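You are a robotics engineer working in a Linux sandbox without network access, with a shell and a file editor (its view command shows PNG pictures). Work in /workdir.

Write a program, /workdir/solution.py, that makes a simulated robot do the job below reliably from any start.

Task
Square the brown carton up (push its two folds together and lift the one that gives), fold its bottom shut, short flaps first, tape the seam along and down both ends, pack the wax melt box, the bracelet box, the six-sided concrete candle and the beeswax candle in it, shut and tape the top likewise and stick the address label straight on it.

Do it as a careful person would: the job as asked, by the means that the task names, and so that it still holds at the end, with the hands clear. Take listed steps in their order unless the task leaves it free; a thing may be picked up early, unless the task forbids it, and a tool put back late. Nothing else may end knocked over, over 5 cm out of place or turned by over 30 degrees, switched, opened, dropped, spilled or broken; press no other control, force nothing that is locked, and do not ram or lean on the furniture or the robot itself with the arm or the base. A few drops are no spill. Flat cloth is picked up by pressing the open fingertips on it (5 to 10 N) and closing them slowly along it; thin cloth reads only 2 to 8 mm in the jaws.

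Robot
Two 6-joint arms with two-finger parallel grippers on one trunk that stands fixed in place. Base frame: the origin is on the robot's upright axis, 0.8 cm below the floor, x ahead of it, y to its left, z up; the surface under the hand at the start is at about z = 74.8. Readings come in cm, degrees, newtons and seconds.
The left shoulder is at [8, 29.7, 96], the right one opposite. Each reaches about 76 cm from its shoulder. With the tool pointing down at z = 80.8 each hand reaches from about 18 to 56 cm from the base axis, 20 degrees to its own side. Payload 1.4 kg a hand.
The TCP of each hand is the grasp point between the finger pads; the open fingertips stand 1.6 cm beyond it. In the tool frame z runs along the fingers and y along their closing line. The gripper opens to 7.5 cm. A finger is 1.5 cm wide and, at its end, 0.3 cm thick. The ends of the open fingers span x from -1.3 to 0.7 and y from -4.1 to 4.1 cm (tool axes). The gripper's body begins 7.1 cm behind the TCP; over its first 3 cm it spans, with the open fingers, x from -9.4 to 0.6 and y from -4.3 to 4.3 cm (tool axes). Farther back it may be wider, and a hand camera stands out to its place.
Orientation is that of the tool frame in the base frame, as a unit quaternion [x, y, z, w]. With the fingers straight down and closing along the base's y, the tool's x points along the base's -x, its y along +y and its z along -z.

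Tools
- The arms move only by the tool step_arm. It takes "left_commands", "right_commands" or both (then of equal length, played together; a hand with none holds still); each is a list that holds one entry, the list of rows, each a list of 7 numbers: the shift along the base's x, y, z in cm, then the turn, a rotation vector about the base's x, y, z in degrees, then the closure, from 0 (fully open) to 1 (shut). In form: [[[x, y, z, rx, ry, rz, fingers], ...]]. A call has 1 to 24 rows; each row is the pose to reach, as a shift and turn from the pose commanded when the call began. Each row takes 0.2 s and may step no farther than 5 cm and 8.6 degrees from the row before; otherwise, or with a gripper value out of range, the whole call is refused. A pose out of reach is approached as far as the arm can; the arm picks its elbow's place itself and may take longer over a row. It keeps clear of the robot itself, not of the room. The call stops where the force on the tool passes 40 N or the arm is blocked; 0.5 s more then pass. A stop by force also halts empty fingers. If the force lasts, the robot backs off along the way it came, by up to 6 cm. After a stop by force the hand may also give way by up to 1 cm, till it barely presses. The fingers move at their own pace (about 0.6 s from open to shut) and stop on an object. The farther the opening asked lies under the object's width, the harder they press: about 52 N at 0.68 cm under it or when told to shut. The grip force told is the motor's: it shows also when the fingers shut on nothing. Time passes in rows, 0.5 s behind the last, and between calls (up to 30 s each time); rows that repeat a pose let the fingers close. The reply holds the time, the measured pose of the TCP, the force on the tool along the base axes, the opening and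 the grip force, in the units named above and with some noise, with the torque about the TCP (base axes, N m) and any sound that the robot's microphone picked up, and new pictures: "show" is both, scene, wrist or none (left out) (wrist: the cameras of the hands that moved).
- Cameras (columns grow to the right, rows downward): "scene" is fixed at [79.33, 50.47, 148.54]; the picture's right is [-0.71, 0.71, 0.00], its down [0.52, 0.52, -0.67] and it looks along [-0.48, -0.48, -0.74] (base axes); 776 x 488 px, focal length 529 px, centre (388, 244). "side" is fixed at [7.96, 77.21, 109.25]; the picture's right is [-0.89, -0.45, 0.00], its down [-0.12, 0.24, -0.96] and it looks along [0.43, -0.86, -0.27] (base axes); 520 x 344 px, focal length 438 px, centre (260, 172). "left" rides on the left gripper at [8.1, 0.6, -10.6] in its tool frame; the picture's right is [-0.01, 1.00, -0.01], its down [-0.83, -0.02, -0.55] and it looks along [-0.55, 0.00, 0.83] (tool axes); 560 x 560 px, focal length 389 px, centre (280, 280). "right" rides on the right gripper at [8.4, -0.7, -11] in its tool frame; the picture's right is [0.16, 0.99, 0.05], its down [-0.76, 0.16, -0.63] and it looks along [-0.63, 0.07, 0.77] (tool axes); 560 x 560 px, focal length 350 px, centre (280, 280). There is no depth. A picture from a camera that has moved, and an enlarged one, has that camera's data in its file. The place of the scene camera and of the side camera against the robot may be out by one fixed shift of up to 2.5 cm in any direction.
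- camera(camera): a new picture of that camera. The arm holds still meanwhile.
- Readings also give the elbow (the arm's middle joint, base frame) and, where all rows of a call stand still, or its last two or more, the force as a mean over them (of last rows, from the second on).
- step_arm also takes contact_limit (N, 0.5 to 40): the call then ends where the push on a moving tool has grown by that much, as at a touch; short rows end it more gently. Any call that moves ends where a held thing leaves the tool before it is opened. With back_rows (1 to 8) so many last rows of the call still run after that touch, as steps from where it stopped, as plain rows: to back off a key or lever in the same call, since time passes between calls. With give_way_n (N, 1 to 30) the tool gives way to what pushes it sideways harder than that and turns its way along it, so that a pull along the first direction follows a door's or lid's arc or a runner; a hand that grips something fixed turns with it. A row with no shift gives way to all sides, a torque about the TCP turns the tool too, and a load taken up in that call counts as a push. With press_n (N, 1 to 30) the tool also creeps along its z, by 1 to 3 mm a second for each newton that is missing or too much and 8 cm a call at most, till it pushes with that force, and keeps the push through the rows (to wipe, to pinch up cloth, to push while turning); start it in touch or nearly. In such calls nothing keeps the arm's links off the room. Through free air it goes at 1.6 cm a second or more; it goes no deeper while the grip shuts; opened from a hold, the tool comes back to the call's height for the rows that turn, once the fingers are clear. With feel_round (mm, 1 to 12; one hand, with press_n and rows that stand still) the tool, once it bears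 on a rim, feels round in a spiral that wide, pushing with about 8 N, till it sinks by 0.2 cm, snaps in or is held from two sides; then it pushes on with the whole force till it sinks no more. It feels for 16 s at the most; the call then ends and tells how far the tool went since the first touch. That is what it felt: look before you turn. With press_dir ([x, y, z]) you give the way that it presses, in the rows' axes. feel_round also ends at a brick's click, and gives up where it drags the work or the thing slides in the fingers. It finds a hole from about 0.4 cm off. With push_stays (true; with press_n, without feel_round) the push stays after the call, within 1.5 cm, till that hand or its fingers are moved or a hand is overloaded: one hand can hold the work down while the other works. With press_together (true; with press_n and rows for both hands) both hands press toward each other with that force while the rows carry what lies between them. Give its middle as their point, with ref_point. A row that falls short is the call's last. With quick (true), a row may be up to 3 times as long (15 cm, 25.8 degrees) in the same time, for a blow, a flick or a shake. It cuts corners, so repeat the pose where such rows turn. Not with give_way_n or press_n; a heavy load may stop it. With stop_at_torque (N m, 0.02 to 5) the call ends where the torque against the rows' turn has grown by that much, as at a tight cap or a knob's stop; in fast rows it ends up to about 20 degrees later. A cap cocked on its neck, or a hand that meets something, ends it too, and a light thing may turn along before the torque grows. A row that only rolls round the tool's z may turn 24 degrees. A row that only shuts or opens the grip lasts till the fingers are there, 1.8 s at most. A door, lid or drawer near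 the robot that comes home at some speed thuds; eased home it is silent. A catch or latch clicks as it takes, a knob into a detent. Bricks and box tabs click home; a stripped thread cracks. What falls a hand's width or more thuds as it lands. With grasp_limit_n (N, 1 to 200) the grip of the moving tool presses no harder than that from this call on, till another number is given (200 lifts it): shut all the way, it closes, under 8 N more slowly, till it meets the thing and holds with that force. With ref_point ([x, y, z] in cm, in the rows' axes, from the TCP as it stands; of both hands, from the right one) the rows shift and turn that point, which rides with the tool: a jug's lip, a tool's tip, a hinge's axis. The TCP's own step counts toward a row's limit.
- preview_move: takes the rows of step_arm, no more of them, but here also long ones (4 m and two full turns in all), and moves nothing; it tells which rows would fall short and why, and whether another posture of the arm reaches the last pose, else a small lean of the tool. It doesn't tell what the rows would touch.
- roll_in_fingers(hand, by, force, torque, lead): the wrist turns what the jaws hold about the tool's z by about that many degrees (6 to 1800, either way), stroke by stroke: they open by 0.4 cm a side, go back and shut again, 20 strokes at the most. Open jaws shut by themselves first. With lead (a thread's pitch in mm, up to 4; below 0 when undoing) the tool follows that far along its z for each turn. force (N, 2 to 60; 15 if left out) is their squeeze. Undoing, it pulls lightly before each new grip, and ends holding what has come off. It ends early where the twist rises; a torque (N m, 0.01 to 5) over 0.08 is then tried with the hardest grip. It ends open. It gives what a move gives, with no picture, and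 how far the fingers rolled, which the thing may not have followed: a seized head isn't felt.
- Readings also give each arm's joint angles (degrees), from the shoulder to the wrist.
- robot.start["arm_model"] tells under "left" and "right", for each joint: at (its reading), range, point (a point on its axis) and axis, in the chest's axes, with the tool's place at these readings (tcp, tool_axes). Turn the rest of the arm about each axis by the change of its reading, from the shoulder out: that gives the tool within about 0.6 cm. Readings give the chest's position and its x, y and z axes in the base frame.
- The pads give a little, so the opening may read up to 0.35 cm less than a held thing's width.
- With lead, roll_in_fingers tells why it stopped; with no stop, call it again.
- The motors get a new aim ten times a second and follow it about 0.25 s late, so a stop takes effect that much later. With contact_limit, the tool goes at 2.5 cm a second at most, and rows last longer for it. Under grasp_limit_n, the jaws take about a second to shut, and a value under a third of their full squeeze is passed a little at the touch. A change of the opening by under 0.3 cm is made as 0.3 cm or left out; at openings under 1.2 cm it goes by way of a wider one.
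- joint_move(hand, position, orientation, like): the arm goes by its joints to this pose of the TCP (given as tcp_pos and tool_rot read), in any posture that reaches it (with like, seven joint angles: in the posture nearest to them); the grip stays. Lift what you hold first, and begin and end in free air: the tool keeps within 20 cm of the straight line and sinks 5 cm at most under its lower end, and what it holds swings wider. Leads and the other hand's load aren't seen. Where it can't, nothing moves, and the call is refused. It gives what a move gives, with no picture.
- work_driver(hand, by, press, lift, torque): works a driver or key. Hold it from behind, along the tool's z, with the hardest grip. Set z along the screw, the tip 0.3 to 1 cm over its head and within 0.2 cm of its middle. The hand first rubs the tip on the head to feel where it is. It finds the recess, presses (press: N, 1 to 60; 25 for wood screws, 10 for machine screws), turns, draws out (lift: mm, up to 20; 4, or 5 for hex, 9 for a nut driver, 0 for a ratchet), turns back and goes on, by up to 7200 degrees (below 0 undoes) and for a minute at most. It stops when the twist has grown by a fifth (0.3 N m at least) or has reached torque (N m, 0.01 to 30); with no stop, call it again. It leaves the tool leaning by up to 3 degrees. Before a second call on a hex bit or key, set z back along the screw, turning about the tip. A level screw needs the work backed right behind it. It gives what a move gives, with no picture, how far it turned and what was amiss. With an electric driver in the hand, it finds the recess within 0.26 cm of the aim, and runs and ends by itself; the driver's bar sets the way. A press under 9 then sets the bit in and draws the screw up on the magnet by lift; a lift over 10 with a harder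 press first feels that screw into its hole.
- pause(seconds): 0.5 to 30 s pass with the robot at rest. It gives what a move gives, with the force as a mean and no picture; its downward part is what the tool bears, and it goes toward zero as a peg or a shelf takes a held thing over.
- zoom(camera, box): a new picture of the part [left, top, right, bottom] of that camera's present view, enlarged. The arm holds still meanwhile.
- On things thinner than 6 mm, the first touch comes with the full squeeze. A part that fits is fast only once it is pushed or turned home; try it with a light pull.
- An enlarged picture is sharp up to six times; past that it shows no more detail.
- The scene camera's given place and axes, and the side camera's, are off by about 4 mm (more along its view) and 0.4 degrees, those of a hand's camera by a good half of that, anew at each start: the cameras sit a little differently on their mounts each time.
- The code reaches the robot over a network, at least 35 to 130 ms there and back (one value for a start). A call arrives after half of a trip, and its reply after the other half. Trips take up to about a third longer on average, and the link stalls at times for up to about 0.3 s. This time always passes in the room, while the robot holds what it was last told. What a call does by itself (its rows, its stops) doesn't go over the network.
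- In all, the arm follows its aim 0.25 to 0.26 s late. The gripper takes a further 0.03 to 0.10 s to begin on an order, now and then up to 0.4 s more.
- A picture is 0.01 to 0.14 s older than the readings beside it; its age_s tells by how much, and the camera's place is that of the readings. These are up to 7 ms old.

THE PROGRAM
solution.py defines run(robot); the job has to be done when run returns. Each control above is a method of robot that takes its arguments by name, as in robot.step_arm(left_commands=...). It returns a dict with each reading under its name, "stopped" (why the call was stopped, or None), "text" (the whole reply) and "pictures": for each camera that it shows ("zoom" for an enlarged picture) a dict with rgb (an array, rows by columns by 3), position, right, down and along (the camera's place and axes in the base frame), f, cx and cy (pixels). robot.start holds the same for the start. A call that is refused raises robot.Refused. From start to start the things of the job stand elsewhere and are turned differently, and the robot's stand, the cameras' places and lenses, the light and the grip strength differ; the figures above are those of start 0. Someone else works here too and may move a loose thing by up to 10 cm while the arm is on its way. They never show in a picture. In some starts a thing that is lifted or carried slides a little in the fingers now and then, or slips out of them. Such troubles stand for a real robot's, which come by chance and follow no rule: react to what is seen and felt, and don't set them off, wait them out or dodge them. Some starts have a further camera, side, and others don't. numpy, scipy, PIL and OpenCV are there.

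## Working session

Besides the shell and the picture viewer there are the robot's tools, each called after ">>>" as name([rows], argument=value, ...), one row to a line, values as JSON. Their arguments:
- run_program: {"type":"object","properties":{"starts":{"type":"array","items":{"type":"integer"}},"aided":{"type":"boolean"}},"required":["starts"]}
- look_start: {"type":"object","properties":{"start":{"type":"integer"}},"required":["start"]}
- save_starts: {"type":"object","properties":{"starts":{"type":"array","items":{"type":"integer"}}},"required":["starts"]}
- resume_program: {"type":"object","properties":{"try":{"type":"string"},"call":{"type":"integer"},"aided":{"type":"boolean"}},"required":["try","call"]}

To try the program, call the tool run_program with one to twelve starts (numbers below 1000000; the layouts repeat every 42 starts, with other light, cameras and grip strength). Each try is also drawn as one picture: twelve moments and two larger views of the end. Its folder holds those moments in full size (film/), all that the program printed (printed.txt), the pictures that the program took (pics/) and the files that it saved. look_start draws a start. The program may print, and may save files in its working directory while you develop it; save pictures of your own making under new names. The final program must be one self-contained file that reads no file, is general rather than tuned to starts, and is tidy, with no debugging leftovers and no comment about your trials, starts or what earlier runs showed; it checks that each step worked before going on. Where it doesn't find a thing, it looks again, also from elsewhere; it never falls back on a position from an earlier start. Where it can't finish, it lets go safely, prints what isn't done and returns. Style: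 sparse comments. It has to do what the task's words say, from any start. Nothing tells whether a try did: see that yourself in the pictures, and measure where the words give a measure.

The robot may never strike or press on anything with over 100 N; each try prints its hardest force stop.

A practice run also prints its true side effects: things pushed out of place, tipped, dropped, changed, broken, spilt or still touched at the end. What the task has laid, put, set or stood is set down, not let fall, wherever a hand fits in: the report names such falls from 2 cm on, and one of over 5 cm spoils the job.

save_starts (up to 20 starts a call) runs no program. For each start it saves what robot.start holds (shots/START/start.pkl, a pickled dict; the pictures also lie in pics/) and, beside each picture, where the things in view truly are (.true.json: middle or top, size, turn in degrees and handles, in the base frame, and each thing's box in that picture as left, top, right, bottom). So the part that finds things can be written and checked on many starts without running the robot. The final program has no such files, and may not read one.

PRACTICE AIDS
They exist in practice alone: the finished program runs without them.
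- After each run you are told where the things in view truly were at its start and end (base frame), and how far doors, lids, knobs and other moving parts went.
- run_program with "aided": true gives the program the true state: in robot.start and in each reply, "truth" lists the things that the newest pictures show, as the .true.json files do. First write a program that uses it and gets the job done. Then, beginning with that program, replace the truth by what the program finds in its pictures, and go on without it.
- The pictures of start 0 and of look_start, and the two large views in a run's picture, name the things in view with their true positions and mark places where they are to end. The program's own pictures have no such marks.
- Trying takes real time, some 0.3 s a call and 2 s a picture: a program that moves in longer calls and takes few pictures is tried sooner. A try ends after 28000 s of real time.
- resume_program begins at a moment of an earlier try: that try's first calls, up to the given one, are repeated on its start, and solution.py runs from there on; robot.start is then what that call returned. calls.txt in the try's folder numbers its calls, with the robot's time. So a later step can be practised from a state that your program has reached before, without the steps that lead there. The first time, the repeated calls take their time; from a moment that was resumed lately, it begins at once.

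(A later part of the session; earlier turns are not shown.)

```bash
cd /workdir && wc -l src/*.py && cat dev/b.sh && cat dev/h.py && cat dev/ed.py
```

```text
  146 src/a_geo.py
  273 src/b_vis.py
   90 src/c_models.py
  275 src/d_rig.py
  208 src/e_survey.py
  177 src/f_goods.py
  355 src/g_carton.py
   94 src/h_tape.py
    4 src/y_run.py
 1622 total
#!/bin/bash
# b.sh LAST : dev build; b.sh final : clean build
cd /workdir; cat src/[a-z]_*.py > solution.py
if [ "$1" = final ]; then sed -i '/^ *log(.*)$/d' solution.py; else cat dev/h.py $2 >> solution.py; echo "LAST = ${1:-99}" >> solution.py; fi
python3 -m py_compile solution.py; python3 -m pyflakes solution.py 2>/dev/null | grep -v "imported but\|redefinition"; wc -l solution.py


# ================================================================ dev harness
import pickle, time, traceback, glob, os, sys
np.set_printoptions(precision=2, suppress=True, linewidth=220)
cv2.setNumThreads(1)
DEV = dict(n=0, truth={}, seen={}, t=0.)
def log(*a):
    with open('log.txt', 'a') as f: print(f"{DEV['n']} {DEV['t']:.0f}s", *a, file=f)
def flaps():
    T = DEV['truth']; o = ''
    g = lambda n: '%.0f' % T['brown carton ' + n]['now'] if DEV['seen'].get('brown carton ' + n) == DEV['n'] else '-'
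    if DEV['seen'].get('brown carton') == DEV['n']: c = T['brown carton']; o = f"C{c['centre']} y{c['yaw']:.0f} t{c['tilt']} "
    return o + 'w' + '/'.join(g(s + ' wall') for s in ('left', 'back')) + ''.join(' ' + k[0].upper() + ','.join(g(f'{s} {k} flap') for s in ('left', 'right', 'front', 'back')) for k in ('bottom', 'top'))
def miss(thing, x):
    n = {'concrete candle': 'six-sided concrete candle', 'tape gun': 'red tape gun', 'label': 'address label', 'carton': 'brown carton'}.get(thing.name, thing.name)
    t = DEV['truth'].get(n)
    if not t: return ''
    old = '' if DEV['seen'][n] == DEV['n'] else '(old)'
    c = vec(t['centre']); mine = corners(thing.model(x)[:1]).mean(0) if hasattr(thing, 'nominal') else x[:3]
    if thing.name == 'carton': mine = min((thing.model(x)[k].mean((0, 1)) for k in (0, 6)), key=lambda m: norm(m - c))
    return f"ERR{old}{(mine - c).round(1)} {wrap(x[3] - t['yaw'], 30 if 'candle' in n else 90):.0f}" + (f" k{x[6] * thing.nominal[2] / t['size'][2]:.2f}" if hasattr(thing, 'nominal') else '')
def roller_state(j, grasp):
    x = j.carton.x; S = spin(x[3]); o = x[:3] + (rim_height(x) + BOARD) * Z; G = j.right.pose()[1] @ grasp.R.T
    g = DEV['truth']['red tape gun']; hv = vec(g['handles'][0]) - g['centre']; p = 191 - np.degrees(np.arctan2(hv[2], -np.hypot(*hv[:2])))
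    true = g['centre'] + spin(g['yaw']) @ turn(p * Y) @ turn(90 * X) @ ROLLER
    c = DEV['truth']['brown carton']; yaw = x[3] + wrap(c['yaw'] - x[3], 180); T = spin(yaw); w = vec(c['centre'])
    oc = w - np.sign((w - x[:3]) @ S[:, 1]) * 7.675 * T[:, 1] + (TALL / 2 + BOARD) * Z
    return ((j.right.point(PAD + (ROLLER - grasp.point) @ grasp.R) - o) @ S).round(1), round(-np.degrees(np.arcsin(G[2, 0]))), 'true', ((true - oc) @ T).round(1), round(p), round(g['yaw'] - yaw), g['tilt']
class Recorder:
    def __init__(s, robot): s.r, s.start, s.Refused = robot, robot.start, robot.Refused
    def __getattr__(s, tool):
        def call(**k):
            r = getattr(s.r, tool)(**k); DEV['n'] += 1; DEV['t'] = r.get('time_s', DEV['t'])
            for t in r.get('truth', []): DEV['truth'][t['name']] = t; DEV['seen'][t['name']] = DEV['n']
            slim = {**r, 'pictures': {c: {a: b for a, b in p.items() if a != 'rgb'} for c, p in r.get('pictures', {}).items()}}
            with open('rec.pkl', 'ab') as f: pickle.dump((DEV['n'], tool, k, slim), f)
            return r
        return call
_move = Rig.move
def logged_move(self, paths, *a, **k):
    fr = [f for f in traceback.extract_stack() if f.name not in ('logged_move', 'travel', 'grip', 'go', 'play')]
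    where = f'{fr[-1].name}:{fr[-1].lineno}'; h = len(self.heard)
    try: _move(self, paths, *a, **k)
    except Failed as e: where += f' !!STOP {e}'; raise
    finally:
        (c1, r1), (c2, r2) = (arm.balls() for arm in self.arms); gap = (cdist(c1, c2) - r2 - r1[:, None]).min()
        log(' ', where, *[f"{arm.hand[0].upper()}{arm.point().round(1)} F{arm.force.round().astype(int)} w{arm.width:.2f} m{min(margin(inverse(arm.side, *o[:2])) for o in paths[arm]):.0f}" for arm in paths], f'gap{gap:.1f}' if gap < 3 else '', flaps(), self.heard[h:])
Rig.move = logged_move
class Saver(pickle.Pickler):
    def persistent_id(s, o):
        if isinstance(o, Recorder): return 'robot'
        if callable(o) and globals().get(getattr(o, '__name__', '')) is o: return o.__name__
def load_job(file, robot):
    class Loader(pickle.Unpickler):
        def persistent_load(s, n): return robot if n == 'robot' else globals()[n]
    job, dev = Loader(open(file, 'rb')).load(); DEV.update(dev); return job
def run(robot):
    robot = Recorder(robot); first = 0; t0 = robot.start['time_s']
    if t0 > 1:
        for file in sorted(glob.glob('/workdir/runs/*/ck_*.pkl'), key=os.path.getmtime, reverse=True):
            _, k, n, t, x = os.path.basename(file)[:-4].split('_')
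            if abs(float(t) - t0) < .3 and abs(float(x) - robot.start['left_tcp_pos'][0]) < .3: break
        else: raise SystemExit('no checkpoint at %s' % t0)
        job, first = load_job(file, robot), int(k)
    else: job = Job(robot); pickle.dump(robot.start, open('start.pkl', 'wb'))
    for k, step in list(enumerate(Job.STEPS))[first:LAST + 1]:
        log('==', k, step)
        try: job.do(step) if hasattr(job, 'do') else getattr(job, step)()
        except Exception as e:
            log(traceback.format_exc()); print('FAILED', k, step, repr(e)[:200]); break
        job.rig.wait(.5)
        Saver(open(f"ck_{k + 1}_{DEV['n']}_{DEV['t']:.2f}_{job.left.told[0][0]:.2f}.pkl", 'wb')).dump((job, DEV))
    import resource
    print('cpu %.0f s, %.0f MB' % (time.process_time(), resource.getrusage(0).ru_maxrss / 1e3))
import glob
def _f(k): return glob.glob(f'/workdir/src/{k}_*.py')[0] if len(k)==1 else k
def sub(k,a,b,n=1):
    f=_f(k); s=open(f).read(); assert a in s,(f,a); open(f,'w').write(s.replace(a,b,n))
def cut(k,a,b,new):
    """replace from a up to (not including) b; b=None: to the end"""
    f=_f(k); s=open(f).read(); i=s.index(a); j=s.index(b,i+1) if b else len(s); open(f,'w').write(s[:i]+new+s[j:])
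```

```bash
cd /workdir && cat src/a_*.py src/d_*.py
```

```text
"""Sets up, packs, tapes and labels a folding carton with two arms. Units: cm, degrees, N."""
from collections import namedtuple
from functools import partial

import cv2
import numpy as np
from scipy.optimize import least_squares
from scipy.sparse.csgraph import shortest_path
from scipy.spatial import KDTree
from scipy.spatial.distance import cdist
from scipy.spatial.transform import Rotation

X, Y, Z = np.eye(3)
ZERO = np.zeros(3)
norm = np.linalg.norm


class Failed(Exception):
    """A step did not work out."""


# ---------------------------------------------------------------- geometry

def vec(*values):
    return np.array(values if len(values) > 1 else values[0], float)


def unit(v):
    return v / norm(v, axis=-1, keepdims=True)


def dot(a, b):
    return (a * b).sum(-1)


def cos(angle):
    return np.cos(np.radians(angle))


def sin(angle):
    return np.sin(np.radians(angle))


def wrap(angle, period=360):
    return (angle + period / 2) % period - period / 2


def toward(angle):
    return np.stack([cos(angle), sin(angle), 0 * cos(angle)], -1)


def heading(v):
    return np.degrees(np.arctan2(v[..., 1], v[..., 0]))


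def turn(rotvec):
    return Rotation.from_rotvec(rotvec.reshape(-1, 3), degrees=True).as_matrix().reshape(*rotvec.shape, 3)


def turn_of(R):
    return Rotation.from_matrix(R).as_rotvec(degrees=True)


def spin(angle):
    return turn(np.multiply.outer(angle, Z))


def frame(z, y):
    z, y = np.broadcast_arrays(unit(z), y)
    y = unit(y - z * dot(y, z)[..., None])
    return np.stack([np.cross(y, z), y, z], -1)


def leaning(tilt, direction, roll):
    """Fingers down, then swung by tilt toward direction; the camera trails the roll heading."""
    return turn(vec(tilt)[..., None] * toward(direction - 90)) @ spin(roll) @ frame(-Z, Y)


def grid(*axes):
    return [values.ravel() for values in np.meshgrid(*map(vec, axes))]


# ---------------------------------------------------------------- arm model

TIP = 1.6 * Z
UPPER_ARM, FOREARM, FOREARM_BEND = 26.4, np.hypot(24.5, 6), np.degrees(np.arctan2(6, 24.5))
JOINT_LOW, JOINT_HIGH = vec(-110, -42, 5, -85, 5, -115), vec(100, 115, 152, 85, 175, 115)
JOINT_STIFFNESS = vec(280, 200, 200, 14, 14, 11) * np.radians(100)


def shoulder(side):
    return vec(6, 30 * side, 96)


def inverse(side, p, R):
    """Joint angles for one or many poses; beyond the arm's reach the elbow's angle goes on falling."""
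    x, y, z = R[..., 0], R[..., 1], R[..., 2]
    wrist = p - 4.4 * x - 16.63 * z - shoulder(side)
    swing = heading(wrist)
    out, across = toward(swing), toward(swing + 90)
    pitch = (np.degrees(np.arctan2(dot(z, out), z[..., 2])) + 45) % 360 - 45
    up = np.cross(sin(pitch)[..., None] * out + cos(pitch)[..., None] * Z, across)
    reach, rise = dot(wrist, out) - 2 - 7.4 * sin(pitch), wrist[..., 2] - 7.4 * cos(pitch)
    straight = (reach ** 2 + rise ** 2 - UPPER_ARM ** 2 - FOREARM ** 2) / (2 * UPPER_ARM * FOREARM)
    bend = np.degrees(np.arccos(np.clip(straight, -1, 1))) - 30 * np.maximum(straight - 1, 0)
    lift = np.degrees(np.arctan2(reach, rise) - np.arctan2(FOREARM * sin(bend), UPPER_ARM + FOREARM * cos(bend)))
    elbow = bend + FOREARM_BEND
    return np.stack([-side * swing, lift, elbow, pitch - lift - elbow,
                     90 + side * np.degrees(np.arcsin(np.clip(dot(z, across), -1, 1))),
                     -side * np.degrees(np.arctan2(dot(y, up), -dot(x, up)))], -1)


def margin(q):
    """How many degrees the joints stay from their ends and the elbow from being straight."""
    return np.minimum(np.minimum(q - JOINT_LOW, JOINT_HIGH - q).min(-1), q[..., 2] - FOREARM_BEND - 15)


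def skeleton(side, q):
    """The TCP, the tool's orientation, and the wrist motor, knuckle, elbow and root of the arm."""
    out, across = toward(-side * q[..., 0]), toward(90 - side * q[..., 0])
    lift, bend, flex, yaw, roll = (q[..., i, None] for i in range(1, 6))
    pitch, yaw, roll = lift + bend + flex, side * (yaw - 90), -side * roll

    def along(angle):
        return sin(angle) * out + cos(angle) * Z

    root = shoulder(side) + 2 * out
    elbow = root + UPPER_ARM * along(lift)
    knuckle = elbow + FOREARM * along(lift + bend - FOREARM_BEND)
    wrist, up = knuckle + 7.4 * along(pitch), along(pitch - 90)
    z, level = along(pitch) * cos(yaw) + across * sin(yaw), across * cos(yaw) - along(pitch) * sin(yaw)
    x, y = level * sin(roll) - up * cos(roll), level * cos(roll) + up * sin(roll)
    return wrist + 4.4 * x + 16.63 * z, np.stack([x, y, z], -1), (wrist + 4.5 * up, knuckle, elbow, root)


def hand_balls(opening):
    """Spheres (x, y, z, radius) in the tool frame that cover the fingers, body and camera."""
    balls = [(x, side * (opening / 2 + r), z, r)
             for side in (-1, 1)
             for z, back, r in ((1.3, -1.1, .25), (0, -2.1, .5), (-1.5, -3, .75), (-3, -4.4, 1), (-4.6, -7, 1.15))
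             for x in np.linspace(back, .6 - r, 2 + int(-back / 2))]
    balls += [(x, y, -6.7, 1.5) for x in (-8.4, -5.9, -3.4, -.9)
              for y in np.linspace(-1, 1, 4) * max(2.7, opening / 2 + 1.2)]
    balls += [(-4.4, 0, z, 2.9) for z in (-10, -13, -16, -19)]
    balls += [(x, 0, -12, .6) for x in (0, 2, 4, 6)] + [(8.5, 0, -11.5, 1.9)]
    return vec(balls)


# ---------------------------------------------------------------- the robot

# How far the truth may lie from the readings: joint zeros, base shift, base tilt, camera shift, camera turn.
ARM_ERROR = vec(.6, .6, .8, 2.2, 1.5, 2.5, .7, .7, .7, .4, .4, .4, .25, .25, .4, .25, .25, .25)
SCENE_ERROR = vec(1.4, 1.4, 1.4, .4, .4, .4)
VIEW_SPREAD = vec(.15, .15, .15, .3, .3, .3)
Order = namedtuple('Order', 'p R grip')


def lack(value, wanted):
    """A cost that is 0 where the value is ample and 3 where it is nil."""
    return 3 * np.maximum(0, 1 - value / wanted) ** 2


def told_place(picture):
    return vec(picture['position']), np.column_stack([picture[key] for key in ('right', 'down', 'along')])


class Arm:
    """Translates between true poses on one side and readings and orders on the other."""

    def __init__(self, hand, start):
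        self.hand, self.side = hand, 1 if hand == 'left' else -1
        self.error = 0 * ARM_ERROR
        self.read(start)
        p, R = self.told
        self.order, self.adrift = Order(p, R, 0), False
        eye, axes = told_place(start['pictures'][hand])
        self.mount = (eye - p) @ R, R.T @ axes
        self.let_go()

    def read(self, reply):
        hand = self.hand
        self.told = vec(reply[hand + '_tcp_pos']), Rotation.from_quat(reply[hand + '_tool_rot']).as_matrix()
        self.q = inverse(self.side, *self.told)
        self.width, self.force = reply[hand + '_grip_width'], vec(reply[hand + '_contact_force'])

    def carry(self, shape, weight=0.):
        p, R = self.pose()
        self.load, self.weight = (corners(shape) - p) @ R, weight

    def let_go(self):
        self.load, self.weight = np.zeros((0, 3)), 0.

    def true(self, points):
        return (points - shoulder(self.side)) @ turn(-self.error[9:12]) + shoulder(self.side) + self.error[6:9]

    def pose(self, q=None):
        p, R, _ = skeleton(self.side, (self.q if q is None else q) + self.error[:6])
        return self.true(p), turn(self.error[9:12]) @ R

    def point(self, by=TIP, q=None):
        p, R = self.pose(q)
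        return p + R @ by

    def camera(self, q=None):
        p, R = self.pose(q)
        offset, axes = twisted(self.mount, self.error[12:])
        return p + R @ offset, R @ axes

    def joints(self, point, R, by=TIP):
        """The joint readings at which the tool's point `by` truly is at the given point."""
        tilt, base = turn(self.error[9:12]), shoulder(self.side)
        return inverse(self.side, (point - R @ by - base - self.error[6:9]) @ tilt + base, tilt.T @ R) - self.error[:6]

    def at(self, q, grip=None):
        return Order(*skeleton(self.side, q)[:2], grip)

    def to(self, point, R, grip=None, force=ZERO, by=TIP):
        """The order under which the soft joints bear the load and push with the force at that pose."""
        q = self.joints(point, R, by)
        nudged = q + np.degrees(1e-4) * np.eye(6)
        torque = (self.point(by, nudged) - self.point(by, q)) @ force
        if self.weight:
            middle = self.load.mean(0)
            torque += (self.point(middle, nudged) - self.point(middle, q))[:, 2] * self.weight
        return self.at(q + 1e4 * torque / JOINT_STIFFNESS, grip)

    def shifted(self, shift, grip=None):
        return Order(self.order.p + shift, self.order.R, grip)

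    def balls(self, q=None, opening=None):
        """Spheres that cover the load, hand and arm; the last six are the upper arm."""
        p, R, (motor, knuckle, elbow, root) = skeleton(self.side, (self.q if q is None else q) + self.error[:6])
        local = np.vstack([np.pad(self.load, ((0, 0), (0, 1))), hand_balls(self.width if opening is None else opening)])
        links = [motor, *np.linspace(knuckle, elbow, 7), *np.linspace(elbow, root, 7)[1:]]
        centres = np.concatenate([p[..., None, :] + local[:, :3] @ np.swapaxes(R, -1, -2), np.stack(links, -2)], -2)
        return self.true(centres), np.r_[local[:, 3], [4.4] * len(links)]


class Rig:
    """Moves both arms clear of the obstacles and takes pictures."""

    BODY = [cuboid(-20, 14, -42, 42, 60, 91), column(-3, 0, 6, 91, 170, 6)]

    def __init__(self, robot, obstacles):
        self.robot, self.obstacles = robot, obstacles
        self.left, self.right = self.arms = [Arm(hand, robot.start) for hand in ('left', 'right')]
        self.scene_picture, self.scene_error = robot.start['pictures']['scene'], 0 * SCENE_ERROR
        self.random, self.heard = np.random.default_rng(0), ''

    def other(self, arm):
        return self.right if arm is self.left else self.left

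    def call(self, tool, **arguments):
        reply = getattr(self.robot, tool)(**arguments)
        for arm in self.arms:
            if arm.hand + '_tcp_pos' in reply:
                arm.read(reply)
        self.heard += str(reply.get('heard', ''))
        return reply

    def wait(self, seconds):
        self.call('pause', seconds=seconds)

    def move(self, paths, speed=3., swing=7., rest=1, **options):
        """Plays the arms' lists of orders together, at so many cm and degrees a row."""
        rows = {arm: [arm.order] for arm in paths}
        for goals in zip(*paths.values()):
            legs = [(own, own[-1], goal, turn_of(goal.R @ own[-1].R.T)) for own, goal in zip(rows.values(), goals)]
            count = 1 + int(max(max(norm(b.p - a.p) / speed, norm(w) / swing) for _, a, b, w in legs))
            for own, a, b, w in legs:
                own += [Order(a.p + f * (b.p - a.p), turn(f * w) @ a.R, a.grip if b.grip is None else b.grip)
                        for f in np.arange(1, count + 1) / count]
        rows = {arm: own[1:] + own[-1:] * rest for arm, own in rows.items()}
        while any(rows.values()):
            reply = self.call('step_arm', **options, **{
                arm.hand + '_commands': [[np.r_[p - arm.order.p, turn_of(R @ arm.order.R.T), grip].tolist()
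                                          for p, R, grip in own[:24]]] for arm, own in rows.items()})
            stop = reply['stopped'] or next((f'{key}: {reply[key]}' for key in reply if 'out of reach' in key), None)
            for arm, own in rows.items():
                arm.order, rows[arm] = own[:24][-1], own[24:]
                if stop:
                    arm.order = Order(*arm.told, arm.order.grip)
                arm.adrift |= bool(stop) or 'press_n' in options
            if stop:
                raise Failed(stop)

    def grip(self, arm, closure, force=200):
        self.move({arm: [arm.shifted(ZERO, closure)]}, rest=0, grasp_limit_n=force)

    def gap(self, arm, q, opening=None, shape=None, alone=False):
        """Clearance of one or many postures from the obstacles and the other arm."""
        centres, radii = arm.balls(q, opening)
        gap = clearance(centres[..., :-6, :], radii[:-6], self.BODY + (self.obstacles() if shape is None else shape))
        if alone:
            return gap
        others, sizes = self.other(arm).balls()
        gaps = np.full(centres.shape[:-1], 99.)
        near = ((centres > others.min(0) - 13) & (centres < others.max(0) + 13)).all(-1)
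        gaps[near] = (cdist(centres[near], others) - sizes).min(1)
        return np.minimum(gap, (gaps - radii).min(-1) - 2)

    def choose(self, series, cost, room=2.5, **options):
        """Index and flaw of the best of many series of postures: cheap, clear of things, off the joints' ends."""
        series = {arm: q.reshape(len(cost), -1, 6) for arm, q in series.items()}
        flaw = sum(lack(margin(q).min(1), 10) for q in series.values())
        best, total = None, np.inf
        for batch in np.array_split(np.argsort(cost + flaw), 1 + len(cost) // 60):
            if (cost + flaw)[batch[0]] >= total:
                break
            for arm, q in series.items():
                flaw[batch] += lack(self.gap(arm, q[batch], **options).min(1), room)
            k = batch[np.argmin((cost + flaw)[batch])]
            if (cost + flaw)[k] < total:
                best, total = k, (cost + flaw)[k]
        return best, flaw[best]

    def route(self, arm, start, goal, opening):
        """Postures from start to goal, by a roadmap whose links are checked as they are needed."""
        ends, weights = vec(start, goal), vec(1, 1, 1, .6, .6, .4)
        tight = self.gap(arm, ends, opening)

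        def shortfall(q):
            need = np.minimum((tight + .1 * cdist(q * weights, ends * weights)).min(1), 3) - .5
            return np.maximum(0, need - self.gap(arm, q, opening))

        p, R = arm.pose(ends)
        nodes = [arm.joints(p + up * Z - back * R[..., 2], R, ZERO) for up in (0, 5, 12) for back in (0, 5, 12)][1:]
        nodes += [middle + self.random.normal(0, size, (8, 6)) / weights
                  for middle in (start, goal, ends.mean(0)) for size in (8, 18, 35)]
        nodes = np.vstack(nodes)
        nodes = np.vstack([ends, nodes[(margin(nodes) > 3) & (shortfall(nodes) == 0)]])
        lengths = cdist(nodes * weights, nodes * weights)
        costs, lacks = lengths + 10, {}
        while True:
            before = shortest_path(costs, indices=1, return_predecessors=True)[1]
            way = [0]
            while way[-1] != 1:
                way.append(before[way[-1]])
            links = [tuple(sorted(link)) for link in zip(way, way[1:])]
            if all(link in lacks for link in links):
                if max(lacks[link] for link in links) > 2.2:
                    raise Failed(f'no free way for the {arm.hand} arm')
                return nodes[way]
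            for i, j in set(links) - set(lacks):
                lacks[i, j] = shortfall(np.linspace(nodes[i], nodes[j], 3 + int(lengths[i, j] / 3))).max()
                costs[i, j] = costs[j, i] = costs[i, j] + 200 * lacks[i, j]

    def travel(self, arm, order, pace=1.):
        """Takes the arm through free air to the order."""
        if arm.adrift:
            self.call('joint_move', hand=arm.hand, position=arm.order.p.tolist(),
                      orientation=Rotation.from_matrix(arm.order.R).as_quat().tolist())
            arm.adrift = False
        opening = arm.width if order.grip is None else max(arm.width, 7.5 * (1 - order.grip))
        way = self.route(arm, inverse(arm.side, *arm.order[:2]), inverse(arm.side, *order[:2]), opening)
        orders = []
        for a, b in zip(way, way[1:]):
            p, R, _ = skeleton(arm.side, np.linspace(a, b, 11))
            rate = max(norm(np.diff(p, axis=0), axis=1).max() / 4.4, norm(turn_of(R[1:] @ R[:-1].mT), axis=1).max() / 8)
            orders += [arm.at(q, order.grip) for q in np.linspace(a, b, 2 + int(10 * rate / pace))]
        self.move({arm: orders[1:]}, 4.8, 8.4)

    def stand_by(self, arm):
        """Puts the hand up at its own side, out of the other one's way."""
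        order = arm.to(vec(28, 42 * arm.side, 101), leaning(25, 30 * arm.side, 30 * arm.side))
        if norm(order.p - arm.order.p) > 2:
            self.travel(arm, order)

    def masks(self, riding=None):
        result = []
        for arm in self.arms:
            centres, radii = (values[len(arm.load):] for values in arm.balls())
            result.append((centres, radii * 1.3 + .1 if arm is riding else radii + .6))
        return result

    def view(self, arm):
        picture = self.call('camera', camera=arm.hand)['pictures'][arm.hand]
        view, q = View(picture, arm.camera(), VIEW_SPREAD, self.masks(arm)), arm.q
        view.locate = lambda: arm.camera(q)
        return view

    def scene(self, target, radius):
        """The scene camera's view of a ball round the target."""
        whole = self.scene_picture

        def locate():
            return twisted(told_place(whole), self.scene_error)

        d = (target - locate()[0]) @ locate()[1]
        size = vec(whole['rgb'].shape[1::-1])
        half = size / 2 * np.clip(2 * radius * whole['f'] / d[2] / size[1], .2, 1)
        middle = np.clip(size / 2 + whole['f'] * d[:2] / d[2], half, size - half)
        box = np.r_[middle - half, middle + half].round().astype(int).tolist()
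        view = View(self.call('zoom', camera='scene', box=box)['pictures']['zoom'], locate(),
                    vec(.3, .3, .3, .05, .05, .05), self.masks())
        view.locate = locate
        return view

    def look(self, arm, target, distance=32., slope=55., bearing=None, unlike=()):
        """A hand camera's view of the target, from about that far, that steeply and along that bearing."""
        count = 4000
        far, steep = distance * self.random.uniform(.75, 1.5, count), slope + self.random.uniform(-25, 25, count)
        ahead = heading(target - shoulder(arm.side)) + self.random.normal(0, 70, count)
        sight = toward(ahead) * cos(steep)[:, None] - np.outer(sin(steep), Z)
        eyes = target - far[:, None] * sight
        R = frame(sight, self.random.normal(size=(count, 3))) @ turn(-13 * X) @ arm.mount[1].T
        q = arm.joints(eyes, R, arm.mount[0])
        cost = norm(q - arm.q, axis=1) / 70 + (4 * np.log(far / distance)) ** 2 + ((steep - slope) / 20) ** 2
        if bearing is not None:
            cost += (wrap(ahead - bearing) / 35) ** 2
        for earlier in unlike:
            cost += 6 * np.exp(-norm(q - earlier, axis=1) / 70)
        centres, radii = self.other(arm).balls()
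        along = np.clip(sight @ (target - centres).T, 8, far[:, None])
        beside = norm(target - centres - along[..., None] * sight[:, None], axis=2) - radii
        cost += np.maximum(0, 7 - beside.min(1)) / 2
        best, flaw = self.choose({arm: q}, cost, room=4)
        if flaw > 2:
            raise Failed(f'the {arm.hand} camera finds no viewpoint')
        self.travel(arm, arm.at(q[best]))
        return self.view(arm)
```

```bash
cd /workdir && cat src/b_*.py src/c_*.py
```

```text
# ---------------------------------------------------------------- shapes
# A shape is a list of convex prisms, each given as its two rings of corners.

def prism(ring, rise):
    return np.stack([ring, ring + rise])


def block(corner, a, b, c):
    return prism(vec(corner, corner + a, corner + a + b, corner + b), c)


def cuboid(x0, x1, y0, y1, z0, z1):
    return block(vec(x0, y0, z0), (x1 - x0) * X, (y1 - y0) * Y, (z1 - z0) * Z)


def column(x, y, radius, z0, z1, sides=20):
    return prism(vec(x, y, z0) + radius * toward(np.arange(sides) * 360 / sides), (z1 - z0) * Z)


def placed(shape, origin, R):
    return [solid @ R.T + origin for solid in shape]


def planes(solid):
    """Outward normals and offsets of the side faces, then of both ends."""
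    low, high = solid
    sides = np.roll(low, -1, 0) - low
    end = np.cross(sides[0], sides[1])
    normals = unit(np.vstack([np.cross(sides, high - low), end, end]))
    anchors = np.vstack([low, low[0], high[0]])
    normals *= np.sign(dot(normals, anchors - solid.mean((0, 1))))[:, None]
    return normals, dot(normals, anchors)


def hidden(points, eye, shape):
    rays = eye - points
    covered = np.zeros(len(points), bool)
    for solid in shape:
        normals, offsets = planes(solid)
        rate = rays @ normals.T + 1e-12
        t = (offsets - .02 - points @ normals.T) / rate
        covered |= np.where(rate < 0, t, 0).max(1) < np.where(rate > 0, t, 1).min(1)
    return covered


def clearance(centres, radii, shape, most=4.):
    """The gap between each set of spheres and a shape, as far as it is under the most."""
    gaps = np.full(centres.shape[:-1], most + 9)
    for solid in shape:
        low, high = solid.min((0, 1)), solid.max((0, 1))
        near = (abs(centres - (low + high) / 2) - (high - low) / 2).max(-1) < radii + most
        if near.any():
            normals, offsets = planes(solid)
            beyond = centres[near] @ normals.T - offsets
            side, end = beyond[:, :-2].max(1), beyond[:, -2:].max(1)
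            gaps[near] = np.minimum(gaps[near], np.where(np.minimum(side, end) > 0, np.hypot(side, end), beyond.max(1)))
    return np.minimum((gaps - radii).min(-1), most)


def corners(shape):
    return np.vstack([solid.reshape(-1, 3) for solid in shape])


def outline(shape, eye, spacing, screens=()):
    """Samples on the edges seen from the eye, as corner, corner and fraction between them."""
    pairs, base = [], 0
    for solid in shape:
        n = solid.shape[1]
        normals, offsets = planes(solid)
        seen = normals @ eye > offsets
        sides, before = seen[:n], np.roll(seen[:n], 1)
        k = base + np.arange(n)
        ring = np.c_[k, np.roll(k, -1)]
        pairs.append(ring[sides | seen[n + 1]] + n)
        if norm(solid[1, 0] - solid[0, 0]) > .1:
            pairs += [ring[sides | seen[n]], np.c_[k, k + n][sides ^ before if n > 8 else sides | before]]
        base += 2 * n
    i, j = np.vstack(pairs).T
    V = corners(shape)
    counts = np.round(norm(V[i] - V[j], axis=1) / spacing + .1).astype(int)
    t = np.concatenate([(np.arange(n) + .5) / max(n, 1) for n in counts])[:, None]
    i, j = np.repeat(i, counts), np.repeat(j, counts)
    keep = ~hidden(V[i] + t * (V[j] - V[i]), eye, [*shape, *screens])
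    return i[keep], j[keep], t[keep]


# ---------------------------------------------------------------- pictures

BINS = 16
Fit = namedtuple('Fit', 'evidence x places')


def edge_maps(rgb):
    """Strength (0 to 1) of straight edges at each pixel, for each direction."""
    r, g, b = cv2.split(cv2.GaussianBlur(np.log(rgb.astype(np.float32) + 12), (0, 0), .8))
    image = cv2.merge([(r + g + b) / 3, 1.5 * (r - g), g - b])
    dx, dy = (cv2.Sobel(image, -1, *order, scale=1 / 8) for order in ((1, 0), (0, 1)))
    v, u = np.mgrid[-5:6, -5:6]
    maps = []
    for angle in np.arange(BINS) * 180 / BINS:
        c, s = float(cos(angle)), float(sin(angle))
        line = np.maximum(0, 1 - abs(v * c - u * s)) * (abs(u * c + v * s) < 5.6)
        across = cv2.filter2D(dy * c - dx * s, -1, line / line.sum())
        sharp = across * (across - cv2.GaussianBlur(across, (0, 0), 2.5))
        maps.append(cv2.transform(sharp, np.ones((1, 3), np.float32)))
    maps = np.maximum(maps, 0)
    grain = 8 * float(np.median(maps[:, ::8, ::8])) + 3e-5
    peak = cv2.dilate(maps.max(0), np.ones((3, 3)))
    return maps / (.93 * peak + .07 * cv2.dilate(peak, np.ones((9, 9))) + grain)


def twisted(place, twist):
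    return place[0] + twist[:3], turn(twist[3:]) @ place[1]


class View:
    """A picture with its camera's place, which is uncertain by a twist (shift, turn) of the given spread."""

    def __init__(self, picture, place, spread, balls):
        self.rgb, self.f = picture['rgb'], picture['f']
        self.centre = vec(picture['cx'], picture['cy']) - .5
        self.spread, self.blurred = spread, {}
        self.put(place)
        free = np.zeros(self.rgb.shape[:2], np.uint8)
        free[3:-3, 3:-3] = 1
        for centres, radii in balls:
            for d, radius in zip((centres - self.eye) @ self.R, radii):
                if d[2] > radius / 2 + .5:
                    u, v = np.clip(self.centre + self.f * d[:2] / d[2], -9999, 9999).astype(int)
                    cv2.circle(free, (int(u), int(v)), int(self.f * radius / d[2]), 0, -1)
        self.free = free > 0
        self.edges = np.uint8(255 * edge_maps(self.rgb)) * free

    def put(self, place):
        self.place = self.eye, self.R = place

    def twist(self, twist):
        self.eye, self.R = twisted(self.place, twist)

    def project(self, points):
        d = (points - self.eye) @ self.R
        return self.centre + self.f * d[..., :2] / np.maximum(d[..., 2:], 1)

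    def ground(self, pixels, z):
        """Where the rays through the pixels meet the level z."""
        rays = (pixels - self.centre) / self.f @ self.R[:, :2].T + self.R[:, 2]
        return self.eye + rays * (z - self.eye[2]) / np.minimum(rays[..., 2:], -1e-3)

    def scale(self, point):
        return self.f / max(norm(point - self.eye), 1)

    def index(self, pixels):
        rows, columns = self.rgb.shape[:2]
        return (np.clip(pixels[..., 1] + .5, 0, rows - 1).astype(int),
                np.clip(pixels[..., 0] + .5, 0, columns - 1).astype(int))

    def strokes(self, points, directions):
        """Pixel, normal and direction bin of short pieces of edge."""
        pixels = self.project(points)
        angle = heading(self.project(points + .1 * unit(directions)) - pixels)
        return pixels, toward(angle + 90)[..., :2], np.round(angle * BINS / 180).astype(int) % BINS

    def samples(self, shape, screens=(), pixels=9):
        spacing = max(pixels / self.scale(shape[0].mean((0, 1))), .4)
        return outline(shape, self.eye, spacing, screens)

    def rough_support(self, shape, shifts, step):
        """Tolerant edge evidence for the shape under each of many shifts."""
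        V = corners(shape)
        if not self.free[self.index(self.project(V[::3] + shifts[::7, None]))].any():
            return np.zeros(len(shifts))
        i, j, t = self.samples(shape, pixels=14)
        points = V[i] + t * (V[j] - V[i])
        bins = self.strokes(points, V[j] - V[i])[2]
        cell = int(np.clip(step * self.scale(V.mean(0)) / 3 + 1, 2, 6))
        if cell not in self.blurred:
            size = (3 * cell - 1 | 1,) * 2
            maps = vec([cv2.blur(cv2.dilate(e, np.ones(size)), size)[::cell, ::cell] for e in self.edges]) / 255
            self.blurred[cell] = np.float16((maps - .7 * maps.mean(0) - .1) * self.free[::cell, ::cell])
        rows, columns = self.index(self.project(points + shifts[:, None]) + (cell - 1) / 2)
        return self.blurred[cell][bins, rows // cell, columns // cell].sum(1, float)

    def support(self, shape, screens=()):
        """Edge strength found on each visible piece of the shape's outline."""
        i, j, t = self.samples(shape, screens)
        V = corners(shape)
        pixels, normals, bins = self.strokes(V[i] + t * (V[j] - V[i]), V[j] - V[i])
        near = pixels[:, None] + normals[:, None] * np.linspace(-1.2, 1.2, 3)[:, None]
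        return self.edges[(bins[:, None], *self.index(near))].max(1, initial=0)[self.free[self.index(pixels)]] / 255

    def pulls(self, V, dV, samples, window):
        """Weighted equations that draw an outline to the edges within about window cm of it."""
        i, j, t = samples
        points = V[i] + t * (V[j] - V[i])
        pixels, normals, bins = self.strokes(points, V[j] - V[i])
        scale = self.scale(V.mean(0))
        width = max(window * scale, 1.3)
        steps = np.arange(-int(2.5 * width), int(2.5 * width) + 1)
        near = self.index(pixels[:, None] + normals[:, None] * steps[:, None])
        votes = (self.edges[(bins[:, None], *near)] / 255) ** 2 * np.exp(-.5 * (steps / width) ** 2)
        mass = votes.sum(1) + 1e-9
        offset = votes @ steps / mass
        weight = np.sqrt(mass / (mass + .4) * self.free[self.index(pixels)]) / np.hypot(.25 * scale, width)
        slope = np.stack([dot(self.project(points + .01 * e) - pixels, normals) * 100 for e in np.eye(3)], -1)
        by_shape = dot(dV[:, i] + t * (dV[:, j] - dV[:, i]), slope).T
        by_twist = -np.c_[slope, np.radians(np.cross(points - self.eye, slope))]
        return by_shape * weight[:, None], by_twist * weight[:, None], offset * weight


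def evidence(shape, views, screens=()):
    """Mean edge strength on the outline, drawn toward nothing where little of it is in view."""
    support = np.concatenate([view.support(shape, screens) for view in views])
    return support.sum() / (len(support) + 10)


def search(model, guess, reach, yaws, views, step=1., count=4):
    """The best few placements (x, y and yaw) of a model within reach of the guess."""
    tiles = np.ceil(np.broadcast_to(reach, 2) / 7).astype(int)
    half = reach / tiles
    shifts = vec([(x, y, 0) for x in np.arange(-half[0], half[0], step) for y in np.arange(-half[1], half[1], step)])
    found = []
    for tile in np.ndindex(*tiles):
        for yaw in yaws:
            x = vec(guess)
            x[:2] += (2 * vec(tile) + 1 - tiles) * half + step / 2
            x[3] += yaw
            shape = model(x)
            scores = sum(view.rough_support(shape, shifts, step) for view in views)
            x[:3] += shifts[scores.argmax()]
            found.append((scores.max(), x))
    for view in views:
        view.blurred.clear()
    best = []
    for _, x in sorted(found, key=lambda item: -item[0]):
        if len(best) < count and all(norm(x[:2] - other[:2]) > 2 * step or abs(x[3] - other[3]) > 25 for other in best):
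            best.append(x)
    return best


def fit(model, guess, spread, views, window=1., screens=(), slack=1.):
    """Refines a model's parameters together with the places of the cameras."""
    free = np.diag(vec(spread))[np.flatnonzero(spread)]
    n = len(free)
    state = np.zeros(n + 6 * len(views))
    for width in np.geomspace(window, .1, 5):
        x = guess + state[:n] @ free
        shape = model(x)
        V = corners(shape)
        dV = vec([100 * (corners(model(x + .01 * d)) - V) for d in free]).reshape(n, len(V), 3)
        samples = [view.samples(shape, screens) for view in views]
        for _ in range(3):
            H, g = np.eye(len(state)), -state
            for k, view in enumerate(views):
                by_shape, by_twist, offsets = view.pulls(V, dV, samples[k], width)
                J = np.zeros((len(offsets), len(state)))
                J[:, :n], J[:, n + 6 * k:n + 6 * k + 6] = by_shape, by_twist * view.spread * slack
                H, g = H + J.T @ J, g + J.T @ offsets
            change = np.linalg.solve(H, g)
            state += change
            V = V + np.tensordot(change[:n], dV, 1)
            for view, twist in zip(views, state[n:].reshape(-1, 6)):
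                view.twist(view.spread * slack * twist)
    x = guess + state[:n] @ free
    result = Fit(evidence(model(x), views, screens), x, [(view.eye, view.R) for view in views])
    for view in views:
        view.put(view.place)
    return result


def best_fit(model, guesses, spread, views, **options):
    return max((fit(model, x, spread, views, **options) for x in guesses), key=lambda found: found.evidence)


# ---------------------------------------------------------------- the things

LONG, SHORT, TALL, FLAP, BOARD = 21., 15., 10.6, 7.5, .35
FLAT = 2.1
TABLE_DEPTH, TABLE_WIDTH = 69.5, 119.5
ROLLER, ROLLER_RADIUS = vec(14.15, -5.05, 0), 1.2


def carton_panels(corner, upper, lower):
    """The carton about its middle; flap angles go round from the +y wall, counter-clockwise."""
    skew = toward(corner) * SHORT / 2
    ring = vec(LONG / 2 * X + skew, -LONG / 2 * X + skew, -LONG / 2 * X - skew, LONG / 2 * X - skew)
    shape = []
    for k in range(4):
        start, run = ring[k], ring[(k + 1) % 4] - ring[k]
        along = unit(run)
        inward = np.cross(Z, along)
        rim = TALL / 2 - BOARD * (k % 2)
        shape.append(block(start - rim * Z, run, 2 * rim * Z, -BOARD * inward))
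        for up, angle in ((Z, upper[k]), (-Z, lower[k])):
            out, normal = up * cos(angle) + inward * sin(angle), up * sin(angle) - inward * cos(angle)
            shape.append(block(start + rim * up + .25 * along, run - .5 * along, FLAP * out, BOARD * normal))
    return shape


def upright(shape, x):
    """Every model starts with the parameters x, y, z and yaw."""
    return placed(shape, x[:3], spin(x[3]))


def attitude(x):
    return Rotation.from_euler('ZYX', x[3:6], degrees=True).as_matrix()


def rigid(parts, x):
    """Goes on with pitch, roll and scale."""
    return placed(parts, x[:3], attitude(x) * x[6])


def lying_carton(x):
    """By the wall that it lies on, heading from the left fold to the right one, and its corner angle."""
    middle = BOARD * Z + SHORT / 2 * vec(cos(x[4]), 0, sin(x[4]))
    return upright(placed(carton_panels(x[4], [0] * 4, [0] * 4), middle, turn(90 * X)), x)


def rim_height(x):
    return TALL + FLAP * cos(x[9]) + BOARD * sin(x[9])


def standing_carton(x):
    """Goes on with the corner angle, the four upper flaps and the lower ones."""
    return upright(carton_panels(x[4], x[5:9], [x[9]] * 4), x[:4] + vec(0, 0, rim_height(x) - TALL / 2, 0))


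def label_shape(x):
    return upright([cuboid(-5.7, 5.7, -3.8, 3.8, -.03, 0), cuboid(4.25, 5.7, -3.8, 3.8, 0, .01)], x)


def feeder_shape(x):
    return upright([cuboid(-2.4, 8.3, -5.87, 5.87, -7.4, -.25)], x) + label_shape(x)


def table_shape(x):
    return upright([cuboid(0, TABLE_DEPTH, -TABLE_WIDTH / 2, TABLE_WIDTH / 2, -.05, 0)], x)


def furniture_shape(x):
    """The table, and the room that the instruction card at its back may take."""
    return upright([cuboid(0, TABLE_DEPTH, -TABLE_WIDTH / 2, TABLE_WIDTH / 2, -20, 0),
                    prism(vec([45, -40, 0], [68, -40, 0], [68, -40, 29], [58, -40, 29]), 80 * Y)], x)


def box_parts(length, width, height):
    a, b = length / 2, width / 2
    return [cuboid(-a, a, -b, b, 0, height), cuboid(-.88 * a, .88 * a, -.82 * b, .82 * b, height, height + .01)]


def hex_parts(length, width, height):
    return [column(0, 0, length / 2, 0, height, 6), column(0, 0, .415 * width, height, height + .01, 6)]


def pillar_parts(_, width, height):
    return [column(0, 0, width / 2, 0, height, 16)]


GUN_PARTS = [column(3.7, .87, 5.36, -2.45, 2.35, 24), column(3.7, .87, 3.68, 2.4, 2.45, 20),
             column(3.7, .87, 1.5, 2.7, 2.75, 10), column(*ROLLER[:2], ROLLER_RADIUS, -2.4, 2.5, 10),
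             cuboid(-15.1, -2.3, -2.9, -.92, -1.58, 1.25)]
```

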